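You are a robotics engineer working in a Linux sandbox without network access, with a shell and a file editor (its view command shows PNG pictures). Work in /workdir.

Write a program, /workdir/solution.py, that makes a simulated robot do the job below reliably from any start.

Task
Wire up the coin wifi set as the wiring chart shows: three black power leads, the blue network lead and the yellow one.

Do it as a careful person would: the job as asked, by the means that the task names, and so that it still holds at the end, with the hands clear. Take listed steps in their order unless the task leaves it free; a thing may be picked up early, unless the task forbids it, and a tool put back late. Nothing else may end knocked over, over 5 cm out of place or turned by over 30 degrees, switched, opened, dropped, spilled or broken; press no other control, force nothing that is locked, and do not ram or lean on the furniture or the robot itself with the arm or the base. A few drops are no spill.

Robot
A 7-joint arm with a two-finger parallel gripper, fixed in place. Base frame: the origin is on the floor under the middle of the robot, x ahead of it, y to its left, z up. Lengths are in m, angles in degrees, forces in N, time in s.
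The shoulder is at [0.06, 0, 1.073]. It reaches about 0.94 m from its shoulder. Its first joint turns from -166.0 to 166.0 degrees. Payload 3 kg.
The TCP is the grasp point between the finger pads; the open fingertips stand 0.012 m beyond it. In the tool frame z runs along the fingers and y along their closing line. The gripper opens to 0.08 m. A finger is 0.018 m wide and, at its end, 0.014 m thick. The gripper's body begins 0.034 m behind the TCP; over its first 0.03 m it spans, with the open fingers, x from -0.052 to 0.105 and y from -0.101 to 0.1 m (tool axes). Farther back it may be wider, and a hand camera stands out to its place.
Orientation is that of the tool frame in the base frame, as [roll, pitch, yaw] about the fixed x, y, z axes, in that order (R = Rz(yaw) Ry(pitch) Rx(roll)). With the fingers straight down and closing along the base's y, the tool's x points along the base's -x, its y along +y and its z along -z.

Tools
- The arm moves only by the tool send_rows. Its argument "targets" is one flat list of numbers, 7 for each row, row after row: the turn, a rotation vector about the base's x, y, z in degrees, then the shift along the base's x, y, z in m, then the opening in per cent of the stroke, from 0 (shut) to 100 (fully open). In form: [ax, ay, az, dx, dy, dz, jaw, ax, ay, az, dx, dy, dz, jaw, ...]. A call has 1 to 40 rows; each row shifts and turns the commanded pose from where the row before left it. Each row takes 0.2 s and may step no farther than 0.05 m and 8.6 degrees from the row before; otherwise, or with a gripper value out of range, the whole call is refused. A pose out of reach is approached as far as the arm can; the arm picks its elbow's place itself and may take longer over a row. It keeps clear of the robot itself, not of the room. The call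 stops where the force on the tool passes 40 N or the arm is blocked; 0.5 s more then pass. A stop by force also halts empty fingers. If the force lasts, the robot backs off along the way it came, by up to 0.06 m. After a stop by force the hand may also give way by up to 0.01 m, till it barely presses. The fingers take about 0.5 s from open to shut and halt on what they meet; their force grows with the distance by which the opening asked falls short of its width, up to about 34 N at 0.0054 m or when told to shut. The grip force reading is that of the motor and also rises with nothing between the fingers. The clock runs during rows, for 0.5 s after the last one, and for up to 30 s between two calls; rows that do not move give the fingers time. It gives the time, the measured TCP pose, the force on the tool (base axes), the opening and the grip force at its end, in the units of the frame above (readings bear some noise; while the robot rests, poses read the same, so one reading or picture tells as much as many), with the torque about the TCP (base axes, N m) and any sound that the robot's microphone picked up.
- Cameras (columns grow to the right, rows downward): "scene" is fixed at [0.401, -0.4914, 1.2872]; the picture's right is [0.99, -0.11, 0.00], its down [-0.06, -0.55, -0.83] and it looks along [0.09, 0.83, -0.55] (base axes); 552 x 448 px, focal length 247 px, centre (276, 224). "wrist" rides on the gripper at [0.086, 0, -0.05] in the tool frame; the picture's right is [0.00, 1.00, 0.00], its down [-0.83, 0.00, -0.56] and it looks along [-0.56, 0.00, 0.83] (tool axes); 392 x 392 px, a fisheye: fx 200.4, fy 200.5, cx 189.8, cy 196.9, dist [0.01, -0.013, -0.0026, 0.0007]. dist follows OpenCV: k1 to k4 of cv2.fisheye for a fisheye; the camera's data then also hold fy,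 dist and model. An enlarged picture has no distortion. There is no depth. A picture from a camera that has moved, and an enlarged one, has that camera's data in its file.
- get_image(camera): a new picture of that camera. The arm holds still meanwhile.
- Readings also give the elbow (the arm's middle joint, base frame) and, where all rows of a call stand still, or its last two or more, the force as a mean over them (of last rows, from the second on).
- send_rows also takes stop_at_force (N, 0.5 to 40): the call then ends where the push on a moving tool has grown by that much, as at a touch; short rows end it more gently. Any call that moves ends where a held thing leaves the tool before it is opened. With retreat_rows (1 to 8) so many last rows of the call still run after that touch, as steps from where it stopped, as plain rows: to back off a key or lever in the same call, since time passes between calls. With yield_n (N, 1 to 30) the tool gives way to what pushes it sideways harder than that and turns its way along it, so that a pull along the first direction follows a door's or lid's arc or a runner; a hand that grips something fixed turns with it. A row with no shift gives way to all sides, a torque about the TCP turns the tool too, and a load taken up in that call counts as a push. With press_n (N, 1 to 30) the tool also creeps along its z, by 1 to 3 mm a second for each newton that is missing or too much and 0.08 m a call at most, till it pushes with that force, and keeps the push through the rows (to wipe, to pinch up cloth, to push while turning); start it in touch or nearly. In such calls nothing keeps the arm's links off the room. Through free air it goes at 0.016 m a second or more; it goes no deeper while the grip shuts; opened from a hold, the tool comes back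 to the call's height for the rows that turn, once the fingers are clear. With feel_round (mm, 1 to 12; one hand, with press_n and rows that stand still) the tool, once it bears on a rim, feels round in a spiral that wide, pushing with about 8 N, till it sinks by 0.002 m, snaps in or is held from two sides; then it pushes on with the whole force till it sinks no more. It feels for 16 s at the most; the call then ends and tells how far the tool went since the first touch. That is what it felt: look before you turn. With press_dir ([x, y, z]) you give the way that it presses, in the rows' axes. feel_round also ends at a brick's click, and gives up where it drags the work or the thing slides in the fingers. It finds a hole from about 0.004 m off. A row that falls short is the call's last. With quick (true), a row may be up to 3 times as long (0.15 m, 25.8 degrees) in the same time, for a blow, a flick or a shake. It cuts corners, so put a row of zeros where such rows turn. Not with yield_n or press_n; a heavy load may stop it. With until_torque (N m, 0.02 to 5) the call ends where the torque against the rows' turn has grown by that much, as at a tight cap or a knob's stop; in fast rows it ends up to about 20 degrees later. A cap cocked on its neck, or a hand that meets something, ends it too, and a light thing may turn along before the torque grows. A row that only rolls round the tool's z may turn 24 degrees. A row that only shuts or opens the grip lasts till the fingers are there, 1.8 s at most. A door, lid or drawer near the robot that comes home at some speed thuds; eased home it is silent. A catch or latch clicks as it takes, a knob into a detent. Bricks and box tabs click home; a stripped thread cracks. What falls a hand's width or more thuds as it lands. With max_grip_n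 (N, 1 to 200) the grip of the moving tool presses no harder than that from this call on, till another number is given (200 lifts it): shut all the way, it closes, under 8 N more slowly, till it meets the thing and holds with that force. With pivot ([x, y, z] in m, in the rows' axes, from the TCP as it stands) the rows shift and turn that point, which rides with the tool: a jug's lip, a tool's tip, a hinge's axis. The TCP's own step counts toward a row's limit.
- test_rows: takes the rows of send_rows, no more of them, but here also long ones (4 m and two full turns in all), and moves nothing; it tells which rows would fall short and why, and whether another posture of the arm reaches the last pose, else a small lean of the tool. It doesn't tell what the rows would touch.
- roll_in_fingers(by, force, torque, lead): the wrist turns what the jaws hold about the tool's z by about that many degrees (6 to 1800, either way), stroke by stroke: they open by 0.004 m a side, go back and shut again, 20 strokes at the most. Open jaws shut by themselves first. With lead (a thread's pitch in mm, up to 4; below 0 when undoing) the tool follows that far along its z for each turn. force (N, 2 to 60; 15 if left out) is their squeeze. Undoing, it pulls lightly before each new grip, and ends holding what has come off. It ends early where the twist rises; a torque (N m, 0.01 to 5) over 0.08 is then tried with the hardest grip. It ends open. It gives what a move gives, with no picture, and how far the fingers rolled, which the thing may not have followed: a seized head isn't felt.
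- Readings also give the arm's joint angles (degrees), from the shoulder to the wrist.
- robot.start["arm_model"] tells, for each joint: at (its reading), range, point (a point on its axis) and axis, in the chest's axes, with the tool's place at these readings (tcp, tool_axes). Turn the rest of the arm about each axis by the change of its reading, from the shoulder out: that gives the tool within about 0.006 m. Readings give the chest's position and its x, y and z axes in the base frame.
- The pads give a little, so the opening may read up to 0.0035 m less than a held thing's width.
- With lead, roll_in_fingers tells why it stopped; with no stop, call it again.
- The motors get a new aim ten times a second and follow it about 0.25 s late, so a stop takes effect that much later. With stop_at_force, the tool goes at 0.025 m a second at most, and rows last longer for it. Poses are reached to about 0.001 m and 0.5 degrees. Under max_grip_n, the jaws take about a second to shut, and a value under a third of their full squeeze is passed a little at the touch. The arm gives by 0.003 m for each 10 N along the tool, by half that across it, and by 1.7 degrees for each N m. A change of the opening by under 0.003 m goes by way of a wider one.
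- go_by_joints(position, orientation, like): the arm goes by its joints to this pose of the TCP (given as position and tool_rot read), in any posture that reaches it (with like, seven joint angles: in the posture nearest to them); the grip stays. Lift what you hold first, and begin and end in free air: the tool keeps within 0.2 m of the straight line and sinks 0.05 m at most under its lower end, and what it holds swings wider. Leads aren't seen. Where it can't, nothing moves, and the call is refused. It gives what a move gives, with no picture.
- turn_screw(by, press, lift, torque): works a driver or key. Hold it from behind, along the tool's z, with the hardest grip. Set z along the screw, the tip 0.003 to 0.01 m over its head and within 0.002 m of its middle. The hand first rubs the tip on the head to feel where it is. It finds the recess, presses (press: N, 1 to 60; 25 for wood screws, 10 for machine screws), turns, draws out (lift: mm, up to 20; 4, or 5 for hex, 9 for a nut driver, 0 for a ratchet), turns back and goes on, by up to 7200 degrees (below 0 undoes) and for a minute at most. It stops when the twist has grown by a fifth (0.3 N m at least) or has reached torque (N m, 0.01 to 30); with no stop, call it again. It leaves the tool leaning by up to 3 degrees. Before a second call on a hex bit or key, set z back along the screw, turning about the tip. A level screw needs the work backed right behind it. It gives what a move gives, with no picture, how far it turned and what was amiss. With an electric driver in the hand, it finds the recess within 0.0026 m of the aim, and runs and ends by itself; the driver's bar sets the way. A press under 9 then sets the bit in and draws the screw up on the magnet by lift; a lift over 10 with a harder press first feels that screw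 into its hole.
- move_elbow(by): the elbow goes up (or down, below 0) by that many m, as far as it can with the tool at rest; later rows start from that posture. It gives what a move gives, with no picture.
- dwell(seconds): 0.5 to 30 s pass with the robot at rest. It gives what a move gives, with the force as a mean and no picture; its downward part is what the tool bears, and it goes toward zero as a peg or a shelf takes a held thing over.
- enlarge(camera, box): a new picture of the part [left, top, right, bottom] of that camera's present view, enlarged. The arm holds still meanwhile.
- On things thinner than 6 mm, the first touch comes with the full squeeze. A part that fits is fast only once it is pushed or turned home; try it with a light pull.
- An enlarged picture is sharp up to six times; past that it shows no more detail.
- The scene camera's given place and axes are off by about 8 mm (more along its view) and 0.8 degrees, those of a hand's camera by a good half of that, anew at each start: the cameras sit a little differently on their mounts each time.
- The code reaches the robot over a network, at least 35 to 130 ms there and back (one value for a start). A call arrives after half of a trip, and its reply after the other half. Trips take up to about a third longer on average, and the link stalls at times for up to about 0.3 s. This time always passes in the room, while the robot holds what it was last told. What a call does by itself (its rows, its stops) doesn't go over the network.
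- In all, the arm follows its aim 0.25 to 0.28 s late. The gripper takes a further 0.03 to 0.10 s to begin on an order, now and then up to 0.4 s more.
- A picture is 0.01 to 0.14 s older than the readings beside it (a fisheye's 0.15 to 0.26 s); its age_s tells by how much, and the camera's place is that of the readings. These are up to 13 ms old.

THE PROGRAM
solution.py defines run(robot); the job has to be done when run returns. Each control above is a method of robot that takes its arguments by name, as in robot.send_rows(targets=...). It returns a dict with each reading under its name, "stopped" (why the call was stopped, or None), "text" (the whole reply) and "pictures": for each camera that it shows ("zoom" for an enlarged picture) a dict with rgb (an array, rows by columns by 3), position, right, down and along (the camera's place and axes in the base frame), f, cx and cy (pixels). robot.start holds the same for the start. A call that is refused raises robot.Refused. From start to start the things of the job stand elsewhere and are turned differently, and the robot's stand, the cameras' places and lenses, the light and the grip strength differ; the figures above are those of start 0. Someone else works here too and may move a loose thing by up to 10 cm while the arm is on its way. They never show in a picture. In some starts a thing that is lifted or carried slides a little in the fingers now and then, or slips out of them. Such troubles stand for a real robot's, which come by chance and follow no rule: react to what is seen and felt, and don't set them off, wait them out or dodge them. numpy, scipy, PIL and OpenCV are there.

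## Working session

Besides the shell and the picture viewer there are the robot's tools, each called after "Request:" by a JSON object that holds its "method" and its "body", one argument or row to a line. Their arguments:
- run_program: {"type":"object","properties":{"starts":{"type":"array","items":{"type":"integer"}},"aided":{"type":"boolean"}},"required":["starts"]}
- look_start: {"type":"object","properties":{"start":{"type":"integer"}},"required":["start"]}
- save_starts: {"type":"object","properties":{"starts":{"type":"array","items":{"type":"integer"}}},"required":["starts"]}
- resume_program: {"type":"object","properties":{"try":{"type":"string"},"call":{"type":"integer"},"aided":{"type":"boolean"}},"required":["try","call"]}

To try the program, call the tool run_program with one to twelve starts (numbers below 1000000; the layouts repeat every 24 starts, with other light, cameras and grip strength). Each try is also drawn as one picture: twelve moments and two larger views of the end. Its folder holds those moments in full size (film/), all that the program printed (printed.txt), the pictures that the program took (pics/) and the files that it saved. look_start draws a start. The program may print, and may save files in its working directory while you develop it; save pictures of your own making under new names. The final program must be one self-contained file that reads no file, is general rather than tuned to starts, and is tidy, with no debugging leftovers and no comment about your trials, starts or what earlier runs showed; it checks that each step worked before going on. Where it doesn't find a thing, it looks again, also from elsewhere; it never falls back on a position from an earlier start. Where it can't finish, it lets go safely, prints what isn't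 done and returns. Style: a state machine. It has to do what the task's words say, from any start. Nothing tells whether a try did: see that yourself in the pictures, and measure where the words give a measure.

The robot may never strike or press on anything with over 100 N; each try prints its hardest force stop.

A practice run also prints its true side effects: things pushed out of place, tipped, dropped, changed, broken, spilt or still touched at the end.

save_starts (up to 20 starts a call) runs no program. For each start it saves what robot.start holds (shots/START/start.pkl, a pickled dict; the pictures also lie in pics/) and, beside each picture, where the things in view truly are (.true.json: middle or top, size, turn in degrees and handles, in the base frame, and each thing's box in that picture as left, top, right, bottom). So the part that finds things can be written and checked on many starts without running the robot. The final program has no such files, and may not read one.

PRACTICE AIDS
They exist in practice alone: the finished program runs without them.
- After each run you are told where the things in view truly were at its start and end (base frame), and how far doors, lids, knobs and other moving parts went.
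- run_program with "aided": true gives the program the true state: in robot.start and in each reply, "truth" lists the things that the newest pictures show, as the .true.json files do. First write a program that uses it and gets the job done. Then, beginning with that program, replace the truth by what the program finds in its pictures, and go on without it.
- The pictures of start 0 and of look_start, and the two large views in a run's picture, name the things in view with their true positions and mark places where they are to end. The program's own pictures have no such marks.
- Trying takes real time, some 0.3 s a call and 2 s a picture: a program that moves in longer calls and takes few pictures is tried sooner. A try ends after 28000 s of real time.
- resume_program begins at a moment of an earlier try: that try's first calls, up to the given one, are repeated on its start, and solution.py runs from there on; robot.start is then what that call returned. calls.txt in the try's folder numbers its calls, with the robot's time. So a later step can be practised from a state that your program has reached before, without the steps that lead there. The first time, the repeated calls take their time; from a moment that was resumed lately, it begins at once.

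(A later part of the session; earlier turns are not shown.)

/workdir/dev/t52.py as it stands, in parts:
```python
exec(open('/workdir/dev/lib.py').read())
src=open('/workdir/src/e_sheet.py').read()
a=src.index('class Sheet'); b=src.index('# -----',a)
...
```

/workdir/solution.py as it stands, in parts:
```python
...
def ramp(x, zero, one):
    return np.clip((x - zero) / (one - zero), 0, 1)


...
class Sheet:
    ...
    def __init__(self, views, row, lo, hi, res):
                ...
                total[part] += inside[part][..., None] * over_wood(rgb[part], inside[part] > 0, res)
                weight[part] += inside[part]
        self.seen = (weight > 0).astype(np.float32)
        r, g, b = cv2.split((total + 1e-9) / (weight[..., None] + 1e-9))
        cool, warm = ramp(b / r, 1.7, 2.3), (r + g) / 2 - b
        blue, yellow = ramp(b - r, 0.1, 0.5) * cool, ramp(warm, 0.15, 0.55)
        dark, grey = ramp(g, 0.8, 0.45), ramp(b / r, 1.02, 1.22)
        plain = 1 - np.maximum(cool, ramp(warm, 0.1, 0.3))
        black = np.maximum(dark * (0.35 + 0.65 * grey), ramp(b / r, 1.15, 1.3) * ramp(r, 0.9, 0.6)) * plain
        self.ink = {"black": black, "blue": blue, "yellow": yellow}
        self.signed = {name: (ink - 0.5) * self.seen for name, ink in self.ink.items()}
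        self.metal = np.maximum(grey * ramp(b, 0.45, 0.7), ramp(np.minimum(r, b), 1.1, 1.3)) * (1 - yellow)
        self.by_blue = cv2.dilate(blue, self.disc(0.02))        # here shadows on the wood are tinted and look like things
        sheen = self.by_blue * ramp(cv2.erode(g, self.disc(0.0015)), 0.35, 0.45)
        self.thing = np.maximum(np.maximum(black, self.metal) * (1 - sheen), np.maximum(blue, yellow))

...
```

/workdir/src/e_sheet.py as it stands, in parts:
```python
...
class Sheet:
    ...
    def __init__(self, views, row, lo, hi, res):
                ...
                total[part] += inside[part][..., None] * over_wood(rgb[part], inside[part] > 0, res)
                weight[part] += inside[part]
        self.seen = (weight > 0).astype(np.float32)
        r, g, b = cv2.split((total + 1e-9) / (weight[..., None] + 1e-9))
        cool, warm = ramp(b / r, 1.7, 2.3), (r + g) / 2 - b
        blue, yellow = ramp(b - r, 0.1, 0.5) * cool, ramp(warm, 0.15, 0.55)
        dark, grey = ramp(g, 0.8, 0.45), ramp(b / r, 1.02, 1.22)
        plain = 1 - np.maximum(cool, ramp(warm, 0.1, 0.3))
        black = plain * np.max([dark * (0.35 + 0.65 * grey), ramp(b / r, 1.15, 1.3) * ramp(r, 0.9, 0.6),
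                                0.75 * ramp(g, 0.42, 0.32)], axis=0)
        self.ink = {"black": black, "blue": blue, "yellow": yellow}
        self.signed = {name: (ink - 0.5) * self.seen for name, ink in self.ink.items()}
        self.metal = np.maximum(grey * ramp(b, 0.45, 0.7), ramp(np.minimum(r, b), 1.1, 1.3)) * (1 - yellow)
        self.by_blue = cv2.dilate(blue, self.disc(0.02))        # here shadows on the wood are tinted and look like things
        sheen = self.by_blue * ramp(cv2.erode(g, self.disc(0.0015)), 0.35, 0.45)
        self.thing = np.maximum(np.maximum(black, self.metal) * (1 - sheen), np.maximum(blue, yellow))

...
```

```bash
cd /workdir && python3 - <<'E'
p='src/e_sheet.py'
s=open(p).read()
a='''        black = plain * np.max([dark * (0.35 + 0.65 * grey), ramp(b / r, 1.15, 1.3) * ramp(r, 0.9, 0.6),
                                0.75 * ramp(g, 0.42, 0.32)], axis=0)
'''
b='''        black = np.maximum(dark * (0.35 + 0.65 * grey), ramp(b / r, 1.15, 1.3) * ramp(r, 0.9, 0.6)) * plain
'''
assert a in s
open(p,'w').write(s.replace(a,b))
E
cp -r src old/src_i && cat dev/build.sh && dev/build.sh dev/p_run.py && python3 -c "import ast;ast.parse(open('solution.py').read())" && sed -n 278,360p src/h_job.py
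```

```text
#!/bin/bash
cd /workdir; cat src/*.py "$@" > solution.py; python3 -m py_compile solution.py
        return self.finish

    def scan(self):
        """Look over the whole table, from another place each time that a look has led to nothing."""
        arm, (place, pitch) = self.arm, LOOKOUTS[self.idle_looks % len(LOOKOUTS)]
        wide = self.point_camera(place, (0, pitch, 0))
        tiles = [arm.zoom(wide, [x, y, 0] + block(-0.11, 0.11, 0.116, 0))
                 for y in place[1] + 0.216 * np.arange(-2, 3) for x in (-0.225, -0.08)]
        self.sheet = Sheet(tiles, arm.frame, (TABLE_EDGE - 0.01, place[1] - 0.54), (0.005, place[1] + 0.54), 0.0006)
        pops, arm.heard = arm.heard.count("pop"), ""
        if pops:
            self.felt.clear()
        bare = [socket for socket, plug in self.plugged.items()
                if socket not in self.felt and fit_plug(self.sheet, plug, 0.006, 6).score < 0.05]
        self.doubtful = [socket for socket in self.plugged
                         if self.has_crept(socket) and self.felt.count(socket) < 3 or socket in bare or pops > len(bare)]
        return self.check_socket if self.doubtful else self.sort_out

    def sort_out(self):
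        """Find the loose plugs, and which of the black ones belong together."""
        self.loose = []
        for colour, wires in CHART.items():
            taken = [plug for plug in self.plugged.values() if plug.colour == colour]
            if len(taken) < 2 * len(wires):
                self.loose += find_plugs(self.sheet, colour, 2 * len(wires) - len(taken), taken)
        if any(map(self.empty, CHART["black"])):
            self.pairing.update(self.sheet, self.plugs())
        return self.choose

    # ------------------------------------------------ deciding

    def choose(self):
        """Go on with the first colour that is open; only if a second look brings no way to do so, turn to a later one."""
        colours = [c for c, wires in CHART.items() if any(self.empty(w) and self.tries[w] < TRIES for w in wires)]
        for colour in colours if self.idle_looks else colours[:1]:
            steps = [(step.cost - self.urgency(pair), step, wire)
                     for pair, wire in self.share_out(colour) for step in self.steps(pair, wire)]
            if steps:
                _, self.step, wire = min(steps, key=lambda option: option[0])
                self.tries[wire], self.idle_looks = self.tries[wire] + 1, 0
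                return self.step.state
        self.idle_looks += 1
        return self.scan if colours and self.idle_looks < len(LOOKOUTS) else self.finish

    def urgency(self, pair):
        """A lead that may slide off the table comes first; then one that is begun, so that leads don't get woven together."""
        return 5 * max((peril(plug) for plug in pair if plug in self.loose), default=0) + 3 * any(
            plug in self.plugged.values() for plug in pair)

    def share_out(self, colour):
        """Give each lead of a colour the two sockets that it reaches with the least dragging."""
        def misfit(pair, wire):
            inside = {socket for socket, plug in self.plugged.items() if plug in pair}
            ends = [plug for plug in pair if plug in self.loose]
            if inside or not ends:
                return 10 * len(inside - set(wire))
            near, far = sorted(Leg(ends, socket).pull for socket in wire)
            return 3 * near + far

        pairs = self.pairs(colour)
        return zip(pairs, min(itertools.permutations(CHART[colour]), key=lambda wires: sum(map(misfit, pairs, wires))))

    def steps(self, pair, wire):
        """The ways to bring one lead on: to plug in one of its ends, or else to bring one into the open."""
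        if self.tries[wire] >= TRIES:
            return []
        ends = [(plug, mate) for plug, mate in (pair, pair[::-1]) if plug in self.loose or mate and not plug and self.idle_looks]
        unplugs = [self.plan_unplug(plug, mate) for plug, mate in (pair, pair[::-1]) if plug in self.plugged.values()]
        for step in unplugs:
            if step.socket not in wire:
                step.cost, step.socket = -1, None
                return [step]
        if not (ends and self.empty(wire)):
            return []
        grasps = {plug: self.plan_grasp(plug) for plug, _ in ends if plug}
        limit = max(REMEDY_COST, min((grasp.cost for grasp in grasps.values() if grasp), default=np.inf))
        if limit > REMEDY_COST:
            remedies = [self.plan_pinch(*end) for end in ends] + unplugs
            remedies = [step for step in remedies if step and step.grasp.cost < limit]
            if remedies:
                step = min(remedies, key=lambda step: step.grasp.cost)
                return [self.plan_hoist(step) if step.socket else step]
        steps = []
```

```bash
cd /workdir && cat src/a_base.py src/b_coarse.py src/c_arm.py
```

```text
"""Wire up the coin wifi set: three power leads and two network leads, ten plugs in all."""
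import itertools

import cv2
import numpy as np
from scipy import ndimage
from scipy.optimize import least_squares, minimize
from scipy.spatial import cKDTree
from scipy.spatial.transform import Rotation as Rot

UP = np.array([0.0, 0.0, 1.0])
TABLE_Z = 0.74


# ---------------------------------------------------------------- geometry

def unit(v):
    v = np.asarray(v, float)
    return v / (np.linalg.norm(v, axis=-1, keepdims=True) + 1e-12)


def wrap(deg):
    return (deg + 180.0) % 360.0 - 180.0


def ramp(x, zero, one):
    return np.clip((x - zero) / (one - zero), 0, 1)


def heading(deg):
    return np.array([np.cos(np.radians(deg)), np.sin(np.radians(deg)), 0.0])


def bearing(v):
    return float(np.degrees(np.arctan2(v[1], v[0])))


def turn(axis, deg):
    return Rot.from_rotvec(unit(axis) * deg, degrees=True).as_matrix()


def hand_axes(yaw, pitch=0.0, roll=0.0):
    """Fingers down, camera behind and looking along yaw; pitch leans the hand back, roll to the right."""
    return turn(UP, yaw) @ turn([1, 0, 0], roll) @ turn([0, 1, 0], -pitch) @ np.diag([-1.0, 1.0, -1.0])


class Frame:
    """An upright frame on the table: x into the devices' faces, y to the left, z up."""

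    def __init__(self, origin, yaw):
        self.o, self.yaw, self.R = np.array(origin, float), float(yaw), turn(UP, yaw)

    def world(self, p):
        return np.asarray(p, float) @ self.R.T + self.o

    def local(self, p):
        return (np.asarray(p, float) - self.o) @ self.R


class View:
    """A picture with its camera model."""

    def __init__(self, pic, mount=None):
        self.pic, self.rgb = pic, np.ascontiguousarray(pic["rgb"], dtype=np.uint8)
        self.f, self.cx, self.cy = pic["f"], pic["cx"], pic["cy"]
        self.fy = pic.get("fy", self.f)
        self.k = pic["dist"] if pic.get("model") == "fisheye" else None
        u, _, vt = np.linalg.svd(np.array([pic["right"], pic["down"], pic["along"]], float).T)
        self.given = np.array(pic["position"], float), u @ vt
        self.remount(np.zeros(6) if mount is None else mount)

    def remount(self, mount):
        """Correct the camera's place by a shift and a turn in its own axes."""
        p, R = self.given
        self.p, self.R = p + R @ mount[:3], R @ Rot.from_rotvec(mount[3:6]).as_matrix()
        return self

    def _bend(self, t):
        return 1 + self.k[0] * t ** 2 + self.k[1] * t ** 4 + self.k[2] * t ** 6 + self.k[3] * t ** 8

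    def pixel(self, points):
        q = (np.asarray(points, float) - self.p) @ self.R
        if self.k is None:
            s = 1 / np.maximum(q[..., 2], 1e-4)
        else:
            r = np.hypot(q[..., 0], q[..., 1]) + 1e-12
            t = np.minimum(np.arctan2(r, q[..., 2]), 1.7)
            s = t * self._bend(t) / r
        return np.stack([self.f * s * q[..., 0] + self.cx, self.fy * s * q[..., 1] + self.cy], -1)

    def ray(self, uv):
        uv = np.asarray(uv, float)
        x, y = (uv[..., 0] - self.cx) / self.f, (uv[..., 1] - self.cy) / self.fy
        z = np.ones_like(x)
        if self.k is not None:
            t = r = np.hypot(x, y) + 1e-12
            for _ in range(6):
                t = r / self._bend(t)
            x, y, z = np.sin(t) * x / r, np.sin(t) * y / r, np.cos(t)
        return unit(np.stack([x, y, z], -1) @ self.R.T)

    def on_plane(self, uv, point, normal=UP):
        r = self.ray(uv)
        return self.p + r * (((np.asarray(point) - self.p) @ normal) / (r @ normal))[..., None]

    def sample(self, points, image=None):
        """Picture values at a 2-D grid of points."""
        uv = (self.pixel(points) - 0.5).clip(-50, 3000).astype(np.float32)
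        return cv2.remap(self.rgb if image is None else image, uv[..., 0], uv[..., 1], cv2.INTER_LINEAR)

    def hull(self, points, mask, value=1):
        """Paint the outline of a convex body into mask."""
        uv = (self.pixel(points).clip(-2000, 2000) * 8 - 4).astype(np.int32)
        cv2.fillConvexPoly(mask, cv2.convexHull(uv), value, shift=3)
        return mask


def box_edges(x0, x1, y0, y1, z0, z1, n=4):
    c = np.array([[x, y, z] for x in (x0, x1) for y in (y0, y1) for z in (z0, z1)])
    return np.vstack([np.linspace(c[i], c[j], n) for i in range(8) for j in range(i) if i ^ j in (1, 2, 4)])


# ---------------------------------------------------------------- finding the row of devices

HAND_TINT = np.array([1.04, 1.0, 0.87])     # of the hand's body, as its own camera shows it at the picture's foot


def balanced(view):
    """A wide picture's colours, with the hand camera's cast taken out."""
    a = view.rgb.astype(float)
    if view.k is None:
        return a
    body = a[350:375, 150:240].mean((0, 1)) + 1
    return a * HAND_TINT * body[1] / body


def clear_pixels(view):
    """Pixels that show the room, not the lens's rim or the open hand."""
    v, u = np.mgrid[:view.rgb.shape[0], :view.rgb.shape[1]]
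    if view.k is None:
        return np.ones(u.shape, bool)
    side = abs(u - view.cx)
    return (np.hypot(u - view.cx, v - view.cy) < 205) & (v < 335) & ~((v > 245) & (side > 62) & (v > 130 + side))


def find_row(views):
    """Rough frame of the row from the outlines of the blue coin timer and the black hub, with its misfit."""
    timer = [box_edges(0, 0.16, -0.092, 0.092, 0, 0.055), box_edges(0.06, 0.16, -0.092, 0.092, 0.055, 0.26)]
    hub, apron = box_edges(0, 0.08, 0.16, 0.29, 0, 0.055), box_edges(-0.2, -0.01, -0.15, 0.3, 0, 0)
    seen = []
    for view in views:
        a, clear = balanced(view), clear_pixels(view)
        m = (a[..., 2] > 1.5 * a[..., 0] + 8) & (a[..., 2] > 1.18 * a[..., 1])
        m = cv2.morphologyEx(m.astype(np.uint8), cv2.MORPH_CLOSE, np.ones((5, 5)))
        n, label, stats, middle = cv2.connectedComponentsWithStats(cv2.morphologyEx(m, cv2.MORPH_OPEN, np.ones((5, 5))))
        if n < 2 or stats[1:, 4].max() < 300:
            continue
        k, grey = 1 + stats[1:, 4].argmax(), a.mean(2)
        level = np.percentile(grey[clear], 85)
        wood = (a[..., 1] > 1.12 * a[..., 2]) & (grey > 0.6 * level)
        blue = ndimage.binary_fill_holes(label == k)
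        seen.append((view, clear, blue & clear, (grey < 0.45 * level) & ~blue, wood, middle[k]))
    if not seen:
        return None, 9.0

    def misfit(q):
        frame, total = Frame([q[0], q[1], TABLE_Z], q[2]), 0.0
        for view, clear, blue, dark, wood, _ in seen:
            def outline(*bodies):
                m = np.zeros(clear.shape, np.uint8)
                for body in bodies:
                    view.hull(frame.world(body), m)
                return m.view(bool) & clear
            t = outline(*timer)
            total += 1 - np.count_nonzero(t & blue) / max(1, np.count_nonzero(t | blue))
            for body, expected in ((hub, dark), (apron, wood)):
                m = outline(body) & ~t
                total += 0.4 * (np.count_nonzero(m & ~expected) + 50) / (np.count_nonzero(m) + 100)
        return total / len(seen)

    c = seen[0][0].on_plane(seen[0][5], [0, 0, TABLE_Z + 0.11])
    steps = (-0.08, -0.04, 0.0, 0.04, 0.08)
    guesses = [np.r_[(c - 0.09 * heading(a))[:2] + [dx, dy], a]
               for a in bearing(c) + np.arange(-75, 76, 15) for dx in steps for dy in steps]
    spread = np.vstack([np.zeros(3), np.diag([0.02, 0.02, 10.0])])
    best = min((minimize(misfit, g, method="Nelder-Mead", options=dict(initial_simplex=g + spread, maxfev=120))
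                for g in sorted(guesses, key=misfit)[:4]), key=lambda r: r.fun)
    return Frame([best.x[0], best.x[1], TABLE_Z], best.x[2]), best.fun


# ---------------------------------------------------------------- the arm

CAMERA = np.array([0.086, 0.0, -0.05])      # in the tool frame
SHOULDER = np.array([0.06, 0.0, 1.073])
WRIST = 0.207, 0.088                        # from the TCP back along the fingers, and from there towards the shoulder
SPAN = 0.706                                # from the shoulder to the wrist, with the elbow still a little bent
STROKE = 0.08


class Arm:
    """Moves the hand to poses given as a place and (yaw, pitch, roll) in its frame, and takes pictures."""

    def __init__(self, robot):
        self.robot, self.mount, self.opening, self.heard = robot, np.zeros(6), STROKE, ""
        self.frame, self.angles = Frame(np.zeros(3), 0), np.zeros(3)
        self.note(robot.start)

    def note(self, reply):
        self.reply, self.gap, self.stopped = reply, reply["finger_gap"], reply.get("stopped")
        self.heard += str(reply.get("heard", ""))
        self.work_in(self.frame)

    def work_in(self, frame):
        self.frame, self.p = frame, frame.local(self.reply["position"])
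        self.R = frame.R.T @ Rot.from_euler("xyz", self.reply["tool_rot"], degrees=True).as_matrix()
        self.force = np.array(self.reply.get("mean force", self.reply["contact_force"])) @ frame.R
        yaw, roll, pitch = Rot.from_matrix(self.R @ np.diag([-1.0, 1.0, -1.0])).as_euler("ZXY", degrees=True)
        self.angles = np.array([self.angles[0] + wrap(yaw - self.angles[0]), -pitch, roll])

    def wrist_middle(self, p):
        """The yaw in the middle of those that the hand can take at p."""
        return bearing(self.frame.world([p[0], p[1], 0]) - SHOULDER) + 33 - self.frame.yaw

    def wrist_yaw(self, p, yaw):
        """The turn count of yaw that lies within the wrist's range at p."""
        return self.wrist_middle(p) + wrap(yaw - self.wrist_middle(p))

    def strain(self, p, yaw):
        """From 0 to 1: how near yaw is to the end of the wrist's range at p."""
        return ramp(abs(wrap(yaw - self.wrist_middle(p))), 150, 180)

    def reaches(self, p, angles, more=0.0):
        along = hand_axes(*angles)[:, 2]
        out = p - WRIST[0] * along - self.frame.local(SHOULDER)
        return np.linalg.norm(out - WRIST[1] * unit(out - (out @ along) * along)) < SPAN + more

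    def relax(self):
        """Bring the elbow and wrist back, in free air, if a far turn of the hand has swung them aside."""
        if abs(self.reply["joint angles"][2]) > 20 or abs(self.reply["joint angles"][4]) > 90:
            way = bearing(self.frame.world(self.p) - SHOULDER)
            like = [way, 0, 0, 100, 0, 100, wrap(way - self.angles[0] - self.frame.yaw)]
            try:
                self.note(self.robot.go_by_joints(position=self.reply["position"], orientation=self.reply["tool_rot"], like=like))
            except self.robot.Refused:
                pass

    def rows(self, stops, step=0.035, spin=7.5):
        """Rows that lead through the stops, each a place and its angles, without ever stretching the arm out."""
        p, angles, out = self.p, self.angles, []
        for q, b in stops:
            q, b = np.array(q, float), angles if b is None else np.array(b, float)
            while not self.reaches(q, b, 0.009):
                q += 0.002 * unit(self.frame.local(SHOULDER) - q)
            n = int(np.ceil(max(np.linalg.norm(q - p) / step, np.linalg.norm(b - angles) / spin, 1)))
            axes = [hand_axes(*a) for a in np.linspace(angles, b, n + 1)]
            out += [np.r_[Rot.from_matrix(R1 @ R0.T).as_rotvec(degrees=True), (q - p) / n]
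                    for R0, R1 in zip(axes, axes[1:])]
            p, angles = q, b
        return out

    def targets(self, rows):
        rows = (np.reshape(rows, (-1, 2, 3)) @ self.frame.R.T).reshape(-1, 6)
        return np.c_[rows, np.full(len(rows), self.opening * 100 / STROKE)]

    def can_follow(self, stops):
        """Whether the joints allow this way from where the hand is."""
        return "would fall short" not in self.robot.test_rows(targets=self.targets(self.rows(stops, 0.1, 15)).ravel().tolist())

    def send(self, rows, **options):
        """Run rows; False if they were stopped or fell short."""
        rows = self.targets(rows)
        for k in range(0, len(rows), 20):
            aim = self.p + rows[k:k + 20, 3:6].sum(0) @ self.frame.R
            self.note(self.robot.send_rows(targets=rows[k:k + 20].ravel().tolist(), **options))
            if self.stopped or np.linalg.norm(aim - self.p) > 0.015:
                return False
        return True

    def move(self, p, angles=None, step=0.035, spin=7.5, **options):
        return self.send(self.rows([(p, angles)], step, spin), **options)

    def settle(self, p, angles, tolerance=0.0005):
        """Take out what is left of the error after a move."""
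        for _ in range(4):
            if np.linalg.norm(p - self.p) < tolerance and abs(angles - self.angles).max() < 0.6:
                break
            if not self.move(p, angles, step=0.004):
                return False
        return True

    def press(self, way, force, rows, **options):
        """Creep along way until the hand pushes with that force."""
        return self.send(np.zeros((rows, 6)), press_n=force, press_dir=(self.frame.R @ way).tolist(), **options)

    def grip(self, opening, force=200):
        self.opening = opening
        self.send(np.zeros((2, 6)), max_grip_n=force)

    def rest(self, seconds=0.5):
        self.note(self.robot.dwell(seconds=seconds))

    def look(self):
        self.rest()
        return View(self.robot.get_image(camera="wrist")["pictures"]["wrist"], self.mount)

    def zoom(self, wide, points):
        """An enlarged picture of the smallest square of the wide view that holds the points."""
        def window(rays):
            q = unit(rays).reshape(-1, 3) @ wide.R
            q = q[:, :2] / np.maximum(q[:, 2:], 0.2)
            return np.r_[(q.min(0) + q.max(0)) / 2, np.ptp(q, axis=0).max()]

        points, corners = self.frame.world(points), np.array([[-1, -1], [1, -1], [-1, 1], [1, 1]])
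        wanted, middle = window(points - wide.p), wide.pixel(points).reshape(-1, 2).mean(0)
        q = least_squares(lambda q: window(wide.ray(q[:2] + q[2] * corners)) - wanted, np.r_[middle, 15]).x
        size = np.array(wide.rgb.shape[1::-1])
        box = np.round(q[:2].clip(10, size - 10) + max(q[2], 10) * corners[[0, 3]]).clip(0, size)
        return View(self.robot.enlarge(camera="wrist", box=box.astype(int).ravel().tolist())["pictures"]["zoom"], self.mount)
```

Request:
{"method": "run_program", "body": {
  "starts": [60,61,62,63,64,65,66,67,68,69,70,71],
  "aided": true
}}

```text
start 60: the program ran to its end; ended at 1282 s after 961 calls; force stops 0; side effects: none; picture: runs/044_start60/film.png
truly, at the start (base frame, m): power lead middle [0.159, 0.653, 0.742]; power plug middle [0.282, 0.549, 0.746], turned -121.0 degrees; power plug middle [0.305, 0.582, 0.746], turned -119.0 degrees; power lead middle [0.33, 0.28, 0.742]; power plug middle [0.23, 0.406, 0.746], turned 31.0 degrees; power plug middle [0.264, 0.427, 0.746], turned 31.0 degrees; power lead middle [0.018, 0.505, 0.732]; power plug middle [0.14, 0.4, 0.746], turned -120.0 degrees; power plug middle [0.161, 0.435, 0.746], turned -121.0 degrees; blue network lead middle [0.064, 0.622, 0.742]; blue network plug middle [0.177, 0.508, 0.746], turned -131.0 degrees; blue network plug middle [0.197, 0.543, 0.746], turned -123.0 degrees; yellow network lead middle [0.403, 0.387, 0.743]; yellow network plug middle [0.333, 0.476, 0.746], turned 28.0 degrees; yellow network plug middle [0.368, 0.495, 0.746], turned 28.0 degrees
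truly, at the end (base frame, m): power lead middle [0.267, 0.483, 0.757]; power plug middle [0.238, 0.675, 0.766], turned -44.0 degrees; power plug middle [0.39, 0.524, 0.766], turned -49.0 degrees; power lead middle [0.391, 0.424, 0.76]; power plug middle [0.273, 0.64, 0.767], turned 133.0 degrees; power plug middle [0.597, 0.317, 0.766], turned 134.0 degrees; power lead middle [0.123, 0.611, 0.75]; power plug middle [0.114, 0.8, 0.766], turned -44.0 degrees; power plug middle [0.308, 0.606, 0.766], turned -45.0 degrees; blue network lead middle [0.279, 0.572, 0.761]; blue network plug middle [0.158, 0.759, 0.766], turned -45.0 degrees; blue network plug middle [0.433, 0.483, 0.767], turned -45.0 degrees; yellow network lead middle [0.44, 0.323, 0.752]; yellow network plug middle [0.476, 0.44, 0.766], turned -45.0 degrees; yellow network plug middle [0.559, 0.358, 0.765], turned -45.0 degrees
plugged 10 tries [12, 3, 6, 3, 2]

start 61: the program ran to its end; ended at 735 s after 574 calls; force stops 0; side effects: none; picture: runs/044_start61/film.png
truly, at the start (base frame, m): power lead middle [0.25, 0.675, 0.742]; power plug middle [0.315, 0.527, 0.746], turned -149.0 degrees; power plug middle [0.35, 0.548, 0.746], turned -149.0 degrees; power lead middle [0.527, 0.338, 0.742]; power plug middle [0.367, 0.364, 0.746], turned 66.0 degrees; power plug middle [0.377, 0.38, 0.746], turned 87.0 degrees; power lead middle [0.136, 0.471, 0.742]; power plug middle [0.258, 0.365, 0.746], turned -124.0 degrees; power plug middle [0.28, 0.399, 0.746], turned -124.0 degrees; blue network lead middle [0.207, 0.57, 0.742]; blue network plug middle [0.295, 0.438, 0.746], turned -139.0 degrees; blue network plug middle [0.325, 0.464, 0.746], turned -139.0 degrees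; yellow network lead middle [0.529, 0.411, 0.743]; yellow network plug middle [0.468, 0.471, 0.746], turned 24.0 degrees; yellow network plug middle [0.42, 0.47, 0.746], turned 67.0 degrees
truly, at the end (base frame, m): power lead middle [0.378, 0.438, 0.75]; power plug middle [0.379, 0.605, 0.766], turned -45.0 degrees; power plug middle [0.531, 0.453, 0.766], turned -44.0 degrees; power lead middle [0.524, 0.343, 0.754]; power plug middle [0.738, 0.246, 0.766], turned -45.0 degrees; power plug middle [0.415, 0.569, 0.765], turned 141.0 degrees; power lead middle [0.265, 0.548, 0.749]; power plug middle [0.255, 0.729, 0.766], turned -44.0 degrees; power plug middle [0.45, 0.535, 0.766], turned -46.0 degrees; blue network lead middle [0.362, 0.469, 0.754]; blue network plug middle [0.575, 0.412, 0.766], turned -45.0 degrees; blue network plug middle [0.299, 0.688, 0.766], turned -45.0 degrees; yellow network lead middle [0.571, 0.27, 0.752]; yellow network plug middle [0.617, 0.37, 0.766], turned -45.0 degrees; yellow network plug middle [0.7, 0.287, 0.766], turned -45.0 degrees
plugged 10 tries [4, 2, 2, 2, 3]

start 62: the program ran to its end; ended at 594 s after 506 calls; force stops 0; side effects: none; picture: runs/044_start62/film.png
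truly, at the start (base frame, m): power lead middle [0.348, 0.641, 0.743]; power lead middle [0.451, 0.277, 0.742]; power plug middle [0.368, 0.415, 0.746], turned 38.0 degrees; power lead middle [0.116, 0.638, 0.742]; power plug middle [0.204, 0.502, 0.746], turned -140.0 degrees; power plug middle [0.235, 0.528, 0.746], turned -140.0 degrees; blue network lead middle [0.296, 0.653, 0.744]; blue network plug middle [0.318, 0.499, 0.746], turned -163.0 degrees; blue network plug middle [0.362, 0.505, 0.746], turned -159.0 degrees; yellow network lead middle [0.625, 0.395, 0.743]; yellow network plug middle [0.523, 0.445, 0.746], turned 53.0 degrees; yellow network plug middle [0.547, 0.477, 0.746], turned 53.0 degrees
truly, at the end (base frame, m): power lead middle [0.359, 0.527, 0.749]; power plug middle [0.379, 0.676, 0.766], turned -45.0 degrees; power plug middle [0.531, 0.524, 0.766], turned -46.0 degrees; power lead middle [0.507, 0.409, 0.748]; power plug middle [0.414, 0.641, 0.766], turned -44.0 degrees; power plug middle [0.738, 0.317, 0.765], turned -46.0 degrees; power lead middle [0.247, 0.606, 0.75]; power plug middle [0.449, 0.606, 0.766], turned -46.0 degrees; power plug middle [0.255, 0.8, 0.766], turned -45.0 degrees; blue network lead middle [0.368, 0.552, 0.755]; blue network plug middle [0.299, 0.759, 0.766], turned -45.0 degrees; blue network plug middle [0.574, 0.483, 0.766], turned -45.0 degrees; yellow network lead middle [0.586, 0.361, 0.754]; yellow network plug middle [0.7, 0.358, 0.766], turned -45.0 degrees; yellow network plug middle [0.617, 0.441, 0.766], turned -45.0 degrees
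plugged 10 tries [2, 2, 2, 3, 2]

start 63: the program ran to its end; ended at 941 s after 734 calls; force stops 0; side effects: none; picture: runs/044_start63/film.png
truly, at the start (base frame, m): power lead middle [0.25, 0.595, 0.742]; power plug middle [0.357, 0.475, 0.746], turned -131.0 degrees; power plug middle [0.384, 0.505, 0.746], turned -131.0 degrees; power lead middle [0.45, 0.298, 0.742]; power plug middle [0.311, 0.356, 0.746], turned 81.0 degrees; power plug middle [0.318, 0.395, 0.746], turned 81.0 degrees; power lead middle [-0.009, 0.568, 0.743]; power plug middle [0.101, 0.454, 0.746], turned -130.0 degrees; power plug middle [0.126, 0.481, 0.746], turned -116.0 degrees; blue network lead middle [0.02, 0.622, 0.743]; blue network plug middle [0.155, 0.544, 0.746], turned -122.0 degrees; blue network plug middle [0.173, 0.579, 0.746], turned -108.0 degrees; yellow network lead middle [0.506, 0.361, 0.743]; yellow network plug middle [0.396, 0.391, 0.746], turned 65.0 degrees; yellow network plug middle [0.413, 0.427, 0.746], turned 65.0 degrees
truly, at the end (base frame, m): power lead middle [0.278, 0.465, 0.748]; power plug middle [0.273, 0.641, 0.766], turned -45.0 degrees; power plug middle [0.425, 0.489, 0.766], turned -45.0 degrees; power lead middle [0.423, 0.393, 0.752]; power plug middle [0.632, 0.282, 0.766], turned -46.0 degrees; power plug middle [0.309, 0.605, 0.766], turned -44.0 degrees; power lead middle [0.202, 0.575, 0.772]; power plug middle [0.344, 0.57, 0.766], turned -45.0 degrees; power plug middle [0.149, 0.764, 0.766], turned -45.0 degrees; blue network lead middle [0.277, 0.531, 0.765]; blue network plug middle [0.193, 0.723, 0.766], turned -45.0 degrees; blue network plug middle [0.468, 0.447, 0.767], turned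 -45.0 degrees; yellow network lead middle [0.524, 0.288, 0.767]; yellow network plug middle [0.511, 0.405, 0.766], turned -45.0 degrees; yellow network plug middle [0.594, 0.322, 0.766], turned -45.0 degrees
plugged 10 tries [6, 2, 2, 7, 3]

start 64: the program ran to its end; ended at 566 s after 490 calls; force stops 0; side effects: none; picture: runs/044_start64/film.png
truly, at the start (base frame, m): power lead middle [0.136, 0.722, 0.742]; power plug middle [0.196, 0.572, 0.746], turned -151.0 degrees; power plug middle [0.231, 0.592, 0.746], turned -151.0 degrees; power lead middle [0.458, 0.218, 0.742]; power plug middle [0.352, 0.34, 0.746], turned 34.0 degrees; power plug middle [0.385, 0.362, 0.746], turned 34.0 degrees; power lead middle [0.174, 0.547, 0.745]; power plug middle [0.308, 0.46, 0.746], turned -114.0 degrees; power plug middle [0.324, 0.497, 0.746], turned -114.0 degrees; blue network lead middle [0.08, 0.562, 0.742]; blue network plug middle [0.207, 0.468, 0.746], turned -119.0 degrees; blue network plug middle [0.227, 0.503, 0.746], turned -119.0 degrees; yellow network lead middle [0.481, 0.318, 0.743]; yellow network plug middle [0.417, 0.412, 0.746], turned 24.0 degrees; yellow network plug middle [0.453, 0.429, 0.746], turned 24.0 degrees
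truly, at the end (base frame, m): power lead middle [0.159, 0.647, 0.757]; power plug middle [0.344, 0.57, 0.765], turned -45.0 degrees; power plug middle [0.149, 0.764, 0.765], turned -45.0 degrees; power lead middle [0.401, 0.372, 0.749]; power plug middle [0.308, 0.605, 0.765], turned -44.0 degrees; power plug middle [0.632, 0.282, 0.765], turned -46.0 degrees; power lead middle [0.227, 0.54, 0.748]; power plug middle [0.425, 0.489, 0.766], turned -45.0 degrees; power plug middle [0.273, 0.641, 0.766], turned -45.0 degrees; blue network lead middle [0.247, 0.505, 0.75]; blue network plug middle [0.469, 0.447, 0.767], turned -46.0 degrees; blue network plug middle [0.193, 0.723, 0.766], turned -45.0 degrees; yellow network lead middle [0.474, 0.29, 0.751]; yellow network plug middle [0.511, 0.405, 0.766], turned -45.0 degrees; yellow network plug middle [0.594, 0.322, 0.766], turned -45.0 degrees
plugged 10 tries [2, 2, 2, 3, 2]

start 65: the program ran to its end; ended at 910 s after 683 calls; force stops 0; side effects: none; picture: runs/044_start65/film.png
truly, at the start (base frame, m): power lead middle [0.211, 0.665, 0.742]; power plug middle [0.355, 0.59, 0.746], turned -110.0 degrees; power plug middle [0.369, 0.628, 0.746], turned -110.0 degrees; power lead middle [0.569, 0.346, 0.743]; power plug middle [0.407, 0.386, 0.746], turned 65.0 degrees; power plug middle [0.43, 0.414, 0.746], turned 77.0 degrees; power lead middle [0.12, 0.601, 0.742]; power plug middle [0.232, 0.484, 0.746], turned -129.0 degrees; power plug middle [0.257, 0.515, 0.746], turned -129.0 degrees; blue network lead middle [0.321, 0.631, 0.746]; blue network plug middle [0.353, 0.478, 0.746], turned -158.0 degrees; blue network plug middle [0.391, 0.493, 0.746], turned -158.0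 degrees; yellow network lead middle [0.56, 0.378, 0.745]; yellow network plug middle [0.48, 0.454, 0.746], turned 32.0 degrees; yellow network plug middle [0.507, 0.481, 0.746], turned 34.0 degrees
truly, at the end (base frame, m): power lead middle [0.412, 0.562, 0.755]; power plug middle [0.379, 0.676, 0.766], turned -45.0 degrees; power plug middle [0.531, 0.524, 0.766], turned 135.0 degrees; power lead middle [0.553, 0.433, 0.768]; power plug middle [0.737, 0.318, 0.766], turned -48.0 degrees; power plug middle [0.416, 0.638, 0.766], turned 146.0 degrees; power lead middle [0.247, 0.604, 0.749]; power plug middle [0.45, 0.606, 0.766], turned -45.0 degrees; power plug middle [0.255, 0.8, 0.766], turned -45.0 degrees; blue network lead middle [0.384, 0.573, 0.763]; blue network plug middle [0.299, 0.759, 0.766], turned -45.0 degrees; blue network plug middle [0.575, 0.483, 0.766], turned -45.0 degrees; yellow network lead middle [0.582, 0.325, 0.755]; yellow network plug middle [0.7, 0.358, 0.766], turned -45.0 degrees; yellow network plug middle [0.617, 0.441, 0.766], turned 133.0 degrees
plugged 10 tries [2, 2, 6, 2, 6]

start 66: the program ran to its end; ended at 1120 s after 835 calls; force stops 0; side effects: none; picture: runs/044_start66/film.png
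truly, at the start (base frame, m): power lead middle [0.201, 0.643, 0.742]; power plug middle [0.283, 0.504, 0.746], turned -142.0 degrees; power plug middle [0.314, 0.528, 0.746], turned -142.0 degrees; power lead middle [0.426, 0.261, 0.742]; power plug middle [0.306, 0.37, 0.746], turned 41.0 degrees; power plug middle [0.336, 0.396, 0.746], turned 41.0 degrees; power lead middle [0.123, 0.534, 0.743]; power plug middle [0.199, 0.391, 0.746], turned -146.0 degrees; power plug middle [0.228, 0.414, 0.746], turned -138.0 degrees; blue network lead middle [0.087, 0.625, 0.743]; blue network plug middle [0.193, 0.511, 0.746], turned -130.0 degrees; blue network plug middle [0.221, 0.536, 0.746], turned -131.0 degrees; yellow network lead middle [0.484, 0.365, 0.743]; yellow network plug middle [0.381, 0.414, 0.746], turned 55.0 degrees; yellow network plug middle [0.405, 0.446, 0.746], turned 55.0 degrees
truly, at the end (base frame, m): power lead middle [0.129, 0.635, 0.752]; power plug middle [0.308, 0.606, 0.766], turned -46.0 degrees; power plug middle [0.114, 0.8, 0.766], turned -44.0 degrees; power lead middle [0.367, 0.411, 0.748]; power plug middle [0.273, 0.64, 0.765], turned -43.0 degrees; power plug middle [0.597, 0.317, 0.766], turned -46.0 degrees; power lead middle [0.323, 0.495, 0.764]; power plug middle [0.39, 0.524, 0.766], turned -45.0 degrees; power plug middle [0.238, 0.675, 0.766], turned -42.0 degrees; blue network lead middle [0.277, 0.579, 0.763]; blue network plug middle [0.434, 0.483, 0.766], turned 135.0 degrees; blue network plug middle [0.157, 0.759, 0.766], turned -45.0 degrees; yellow network lead middle [0.444, 0.35, 0.752]; yellow network plug middle [0.559, 0.358, 0.766], turned -45.0 degrees; yellow network plug middle [0.476, 0.44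, 0.766], turned -45.0 degrees
plugged 10 tries [2, 2, 2, 11, 2]

start 67: the program ran to its end; ended at 845 s after 653 calls; force stops 0; side effects: none; picture: runs/044_start67/film.png
truly, at the start (base frame, m): power lead middle [0.205, 0.652, 0.743]; power plug middle [0.282, 0.515, 0.746], turned -148.0 degrees; power plug middle [0.317, 0.537, 0.746], turned -148.0 degrees; power lead middle [0.457, 0.309, 0.742]; power plug middle [0.298, 0.338, 0.746], turned 73.0 degrees; power plug middle [0.31, 0.376, 0.746], turned 73.0 degrees; power lead middle [-0.025, 0.589, 0.742]; power plug middle [0.095, 0.481, 0.746], turned -125.0 degrees; power plug middle [0.118, 0.514, 0.746], turned -125.0 degrees; blue network lead middle [0.147, 0.611, 0.742]; blue network plug middle [0.197, 0.46, 0.746], turned -154.0 degrees; blue network plug middle [0.233, 0.478, 0.746], turned -154.0 degrees; yellow network lead middle [0.494, 0.388, 0.743]; yellow network plug middle [0.393, 0.432, 0.746], turned 64.0 degrees; yellow network plug middle [0.411, 0.468, 0.746], turned 64.0 degrees
truly, at the end (base frame, m): power lead middle [0.284, 0.462, 0.751]; power plug middle [0.425, 0.489, 0.765], turned 141.0 degrees; power plug middle [0.273, 0.641, 0.766], turned 135.0 degrees; power lead middle [0.422, 0.392, 0.753]; power plug middle [0.632, 0.282, 0.766], turned -47.0 degrees; power plug middle [0.309, 0.605, 0.766], turned 136.0 degrees; power lead middle [0.145, 0.566, 0.748]; power plug middle [0.344, 0.57, 0.766], turned -45.0 degrees; power plug middle [0.149, 0.765, 0.766], turned -45.0 degrees; blue network lead middle [0.258, 0.51, 0.753]; blue network plug middle [0.469, 0.448, 0.766], turned -45.0 degrees; blue network plug middle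 [0.193, 0.724, 0.766], turned -45.0 degrees; yellow network lead middle [0.47, 0.294, 0.751]; yellow network plug middle [0.511, 0.405, 0.766], turned -45.0 degrees; yellow network plug middle [0.594, 0.322, 0.766], turned -45.0 degrees
plugged 10 tries [2, 4, 3, 3, 4]

start 68: the program ran to its end; ended at 724 s after 560 calls; force stops 0; side effects: none; picture: runs/044_start68/film.png
truly, at the start (base frame, m): power lead middle [0.18, 0.665, 0.742]; power plug middle [0.271, 0.539, 0.746], turned -149.0 degrees; power plug middle [0.306, 0.56, 0.746], turned -149.0 degrees; power lead middle [0.408, 0.215, 0.742]; power plug middle [0.331, 0.357, 0.746], turned 21.0 degrees; power plug middle [0.368, 0.372, 0.746], turned 21.0 degrees; power lead middle [0.124, 0.508, 0.742]; power plug middle [0.214, 0.393, 0.746], turned -160.0 degrees; power plug middle [0.252, 0.407, 0.746], turned -160.0 degrees; blue network lead middle [0.115, 0.646, 0.742]; blue network plug middle [0.174, 0.51, 0.746], turned -168.0 degrees; blue network plug middle [0.213, 0.518, 0.746], turned -168.0 degrees; yellow network lead middle [0.444, 0.417, 0.743]; yellow network plug middle [0.336, 0.453, 0.746], turned 61.0 degrees; yellow network plug middle [0.356, 0.488, 0.746], turned 61.0 degrees
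truly, at the end (base frame, m): power lead middle [0.159, 0.588, 0.753]; power plug middle [0.149, 0.764, 0.766], turned -45.0 degrees; power plug middle [0.343, 0.57, 0.766], turned -46.0 degrees; power lead middle [0.403, 0.373, 0.751]; power plug middle [0.309, 0.605, 0.766], turned -44.0 degrees; power plug middle [0.632, 0.282, 0.766], turned -46.0 degrees; power lead middle [0.252, 0.45, 0.752]; power plug middle [0.425, 0.489, 0.766], turned -45.0 degrees; power plug middle [0.273, 0.641, 0.766], turned -45.0 degrees; blue network lead middle [0.271, 0.525, 0.766]; blue network plug middle [0.469, 0.447, 0.766], turned -45.0 degrees; blue network plug middle [0.193, 0.723, 0.766], turned -45.0 degrees; yellow network lead middle [0.5, 0.285, 0.76]; yellow network plug middle [0.594, 0.322, 0.765], turned 135.0 degrees; yellow network plug middle [0.511, 0.405, 0.766], turned -45.0 degrees
plugged 10 tries [2, 2, 2, 2, 4]

start 69: the program ran to its end; ended at 603 s after 520 calls; force stops 0; side effects: none; picture: runs/044_start69/film.png
truly, at the start (base frame, m): power lead middle [0.272, 0.558, 0.742]; power plug middle [0.381, 0.438, 0.746], turned -130.0 degrees; power plug middle [0.407, 0.469, 0.746], turned -130.0 degrees; power lead middle [0.394, 0.156, 0.742]; power plug middle [0.299, 0.287, 0.746], turned 29.0 degrees; power plug middle [0.334, 0.306, 0.746], turned 29.0 degrees; power lead middle [0.047, 0.498, 0.742]; power plug middle [0.163, 0.384, 0.746], turned -127.0 degrees; power plug middle [0.187, 0.417, 0.746], turned -127.0 degrees; blue network lead middle [0.152, 0.598, 0.742]; blue network plug middle [0.23, 0.461, 0.746], turned -143.0 degrees; blue network plug middle [0.262, 0.485, 0.746], turned -143.0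 degrees; yellow network lead middle [0.531, 0.236, 0.743]; yellow network plug middle [0.429, 0.287, 0.746], turned 53.0 degrees; yellow network plug middle [0.453, 0.319, 0.746], turned 53.0 degrees
truly, at the end (base frame, m): power lead middle [0.352, 0.486, 0.757]; power plug middle [0.344, 0.57, 0.766], turned -45.0 degrees; power plug middle [0.496, 0.418, 0.765], turned -44.0 degrees; power lead middle [0.47, 0.302, 0.751]; power plug middle [0.379, 0.534, 0.766], turned -44.0 degrees; power plug middle [0.703, 0.211, 0.765], turned -47.0 degrees; power lead middle [0.215, 0.495, 0.749]; power plug middle [0.414, 0.499, 0.766], turned -46.0 degrees; power plug middle [0.22, 0.694, 0.765], turned -45.0 degrees; blue network lead middle [0.319, 0.431, 0.751]; blue network plug middle [0.54, 0.377, 0.766], turned -45.0 degrees; blue network plug middle [0.264, 0.653, 0.766], turned -45.0 degrees; yellow network lead middle [0.552, 0.226, 0.75]; yellow network plug middle [0.665, 0.251, 0.765], turned -45.0 degrees; yellow network plug middle [0.582, 0.334, 0.766], turned -45.0 degrees
plugged 10 tries [2, 3, 2, 2, 2]

start 70: the program ran to its end; ended at 664 s after 494 calls; force stops 0; side effects: none; picture: runs/044_start70/film.png
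truly, at the start (base frame, m): power lead middle [0.559, 0.489, 0.742]; power plug middle [0.529, 0.341, 0.746], turned 158.0 degrees; power plug middle [0.566, 0.326, 0.746], turned 158.0 degrees; power lead middle [0.487, 0.011, 0.743]; power plug middle [0.386, 0.137, 0.746], turned 20.0 degrees; power plug middle [0.426, 0.158, 0.746], turned 41.0 degrees; power lead middle [0.333, 0.455, 0.742]; power plug middle [0.344, 0.293, 0.746], turned -168.0 degrees; power plug middle [0.383, 0.301, 0.746], turned -168.0 degrees; blue network lead middle [0.495, 0.359, 0.742]; blue network plug middle [0.536, 0.215, 0.746], turned -173.0 degrees; blue network plug middle [0.576, 0.22, 0.746], turned -173.0 degrees; yellow network lead middle [0.469, 0.12, 0.743]; yellow network plug middle [0.442, 0.231, 0.746], turned 3.0 degrees; yellow network plug middle [0.482, 0.232, 0.746], turned 2.0 degrees
truly, at the end (base frame, m): power lead middle [0.506, 0.186, 0.77]; power plug middle [0.596, 0.36, 0.766], turned -90.0 degrees; power plug middle [0.596, 0.144, 0.766], turned 92.0 degrees; power lead middle [0.522, 0.073, 0.763]; power plug middle [0.596, -0.148, 0.766], turned -91.0 degrees; power plug middle [0.596, 0.31, 0.766], turned -90.0 degrees; power lead middle [0.467, 0.396, 0.75]; power plug middle [0.596, 0.535, 0.766], turned -90.0 degrees; power plug middle [0.596, 0.26, 0.767], turned -91.0 degrees; blue network lead middle [0.509, 0.293, 0.761]; blue network plug middle [0.598, 0.085, 0.766], turned 90.0 degrees; blue network plug middle [0.598, 0.475, 0.766], turned -90.0 degrees; yellow network lead middle [0.535, 0.019, 0.763]; yellow network plug middle [0.598, -0.092, 0.766], turned -90.0 degrees; yellow network plug middle [0.598, 0.025, 0.766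], turned -90.0 degrees
plugged 10 tries [2, 2, 2, 2, 2]

start 71: the program ran to its end; ended at 979 s after 687 calls; force stops 0; side effects: none; picture: runs/044_start71/film.png
truly, at the start (base frame, m): power lead middle [0.358, 0.589, 0.742]; power plug middle [0.492, 0.494, 0.746], turned -100.0 degrees; power plug middle [0.5, 0.534, 0.746], turned -100.0 degrees; power lead middle [0.48, 0.216, 0.741]; power plug middle [0.435, 0.371, 0.746], turned 9.0 degrees; power plug middle [0.475, 0.377, 0.746], turned 9.0 degrees; power lead middle [0.178, 0.503, 0.742]; power plug middle [0.297, 0.394, 0.746], turned -125.0 degrees; power plug middle [0.32, 0.427, 0.746], turned -125.0 degrees; blue network lead middle [0.146, 0.64, 0.742]; blue network plug middle [0.275, 0.548, 0.746], turned -118.0 degrees; blue network plug middle [0.294, 0.584, 0.746], turned -118.0 degrees; yellow network lead middle [0.526, 0.452, 0.743]; yellow network plug middle [0.412, 0.45, 0.746], turned 81.0 degrees; yellow network plug middle [0.418, 0.489, 0.746], turned 81.0 degrees
truly, at the end (base frame, m): power lead middle [0.381, 0.552, 0.757]; power plug middle [0.415, 0.641, 0.766], turned -44.0 degrees; power plug middle [0.566, 0.489, 0.766], turned -46.0 degrees; power lead middle [0.544, 0.375, 0.749]; power plug middle [0.45, 0.605, 0.766], turned -44.0 degrees; power plug middle [0.774, 0.282, 0.766], turned -46.0 degrees; power lead middle [0.319, 0.578, 0.757]; power plug middle [0.291, 0.762, 0.766], turned -41.0 degrees; power plug middle [0.484, 0.57, 0.766], turned -47.0 degrees; blue network lead middle [0.31, 0.491, 0.765]; blue network plug middle [0.298, 0.618, 0.749], turned -99.0 degrees; blue network plug middle [0.34, 0.482,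 0.75], turned 115.0 degrees; yellow network lead middle [0.526, 0.452, 0.743]; yellow network plug middle [0.411, 0.448, 0.746], turned 82.0 degrees; yellow network plug middle [0.418, 0.489, 0.746], turned 81.0 degrees
STUCK
plugged 6 tries [2, 2, 3, 10, 0]
```

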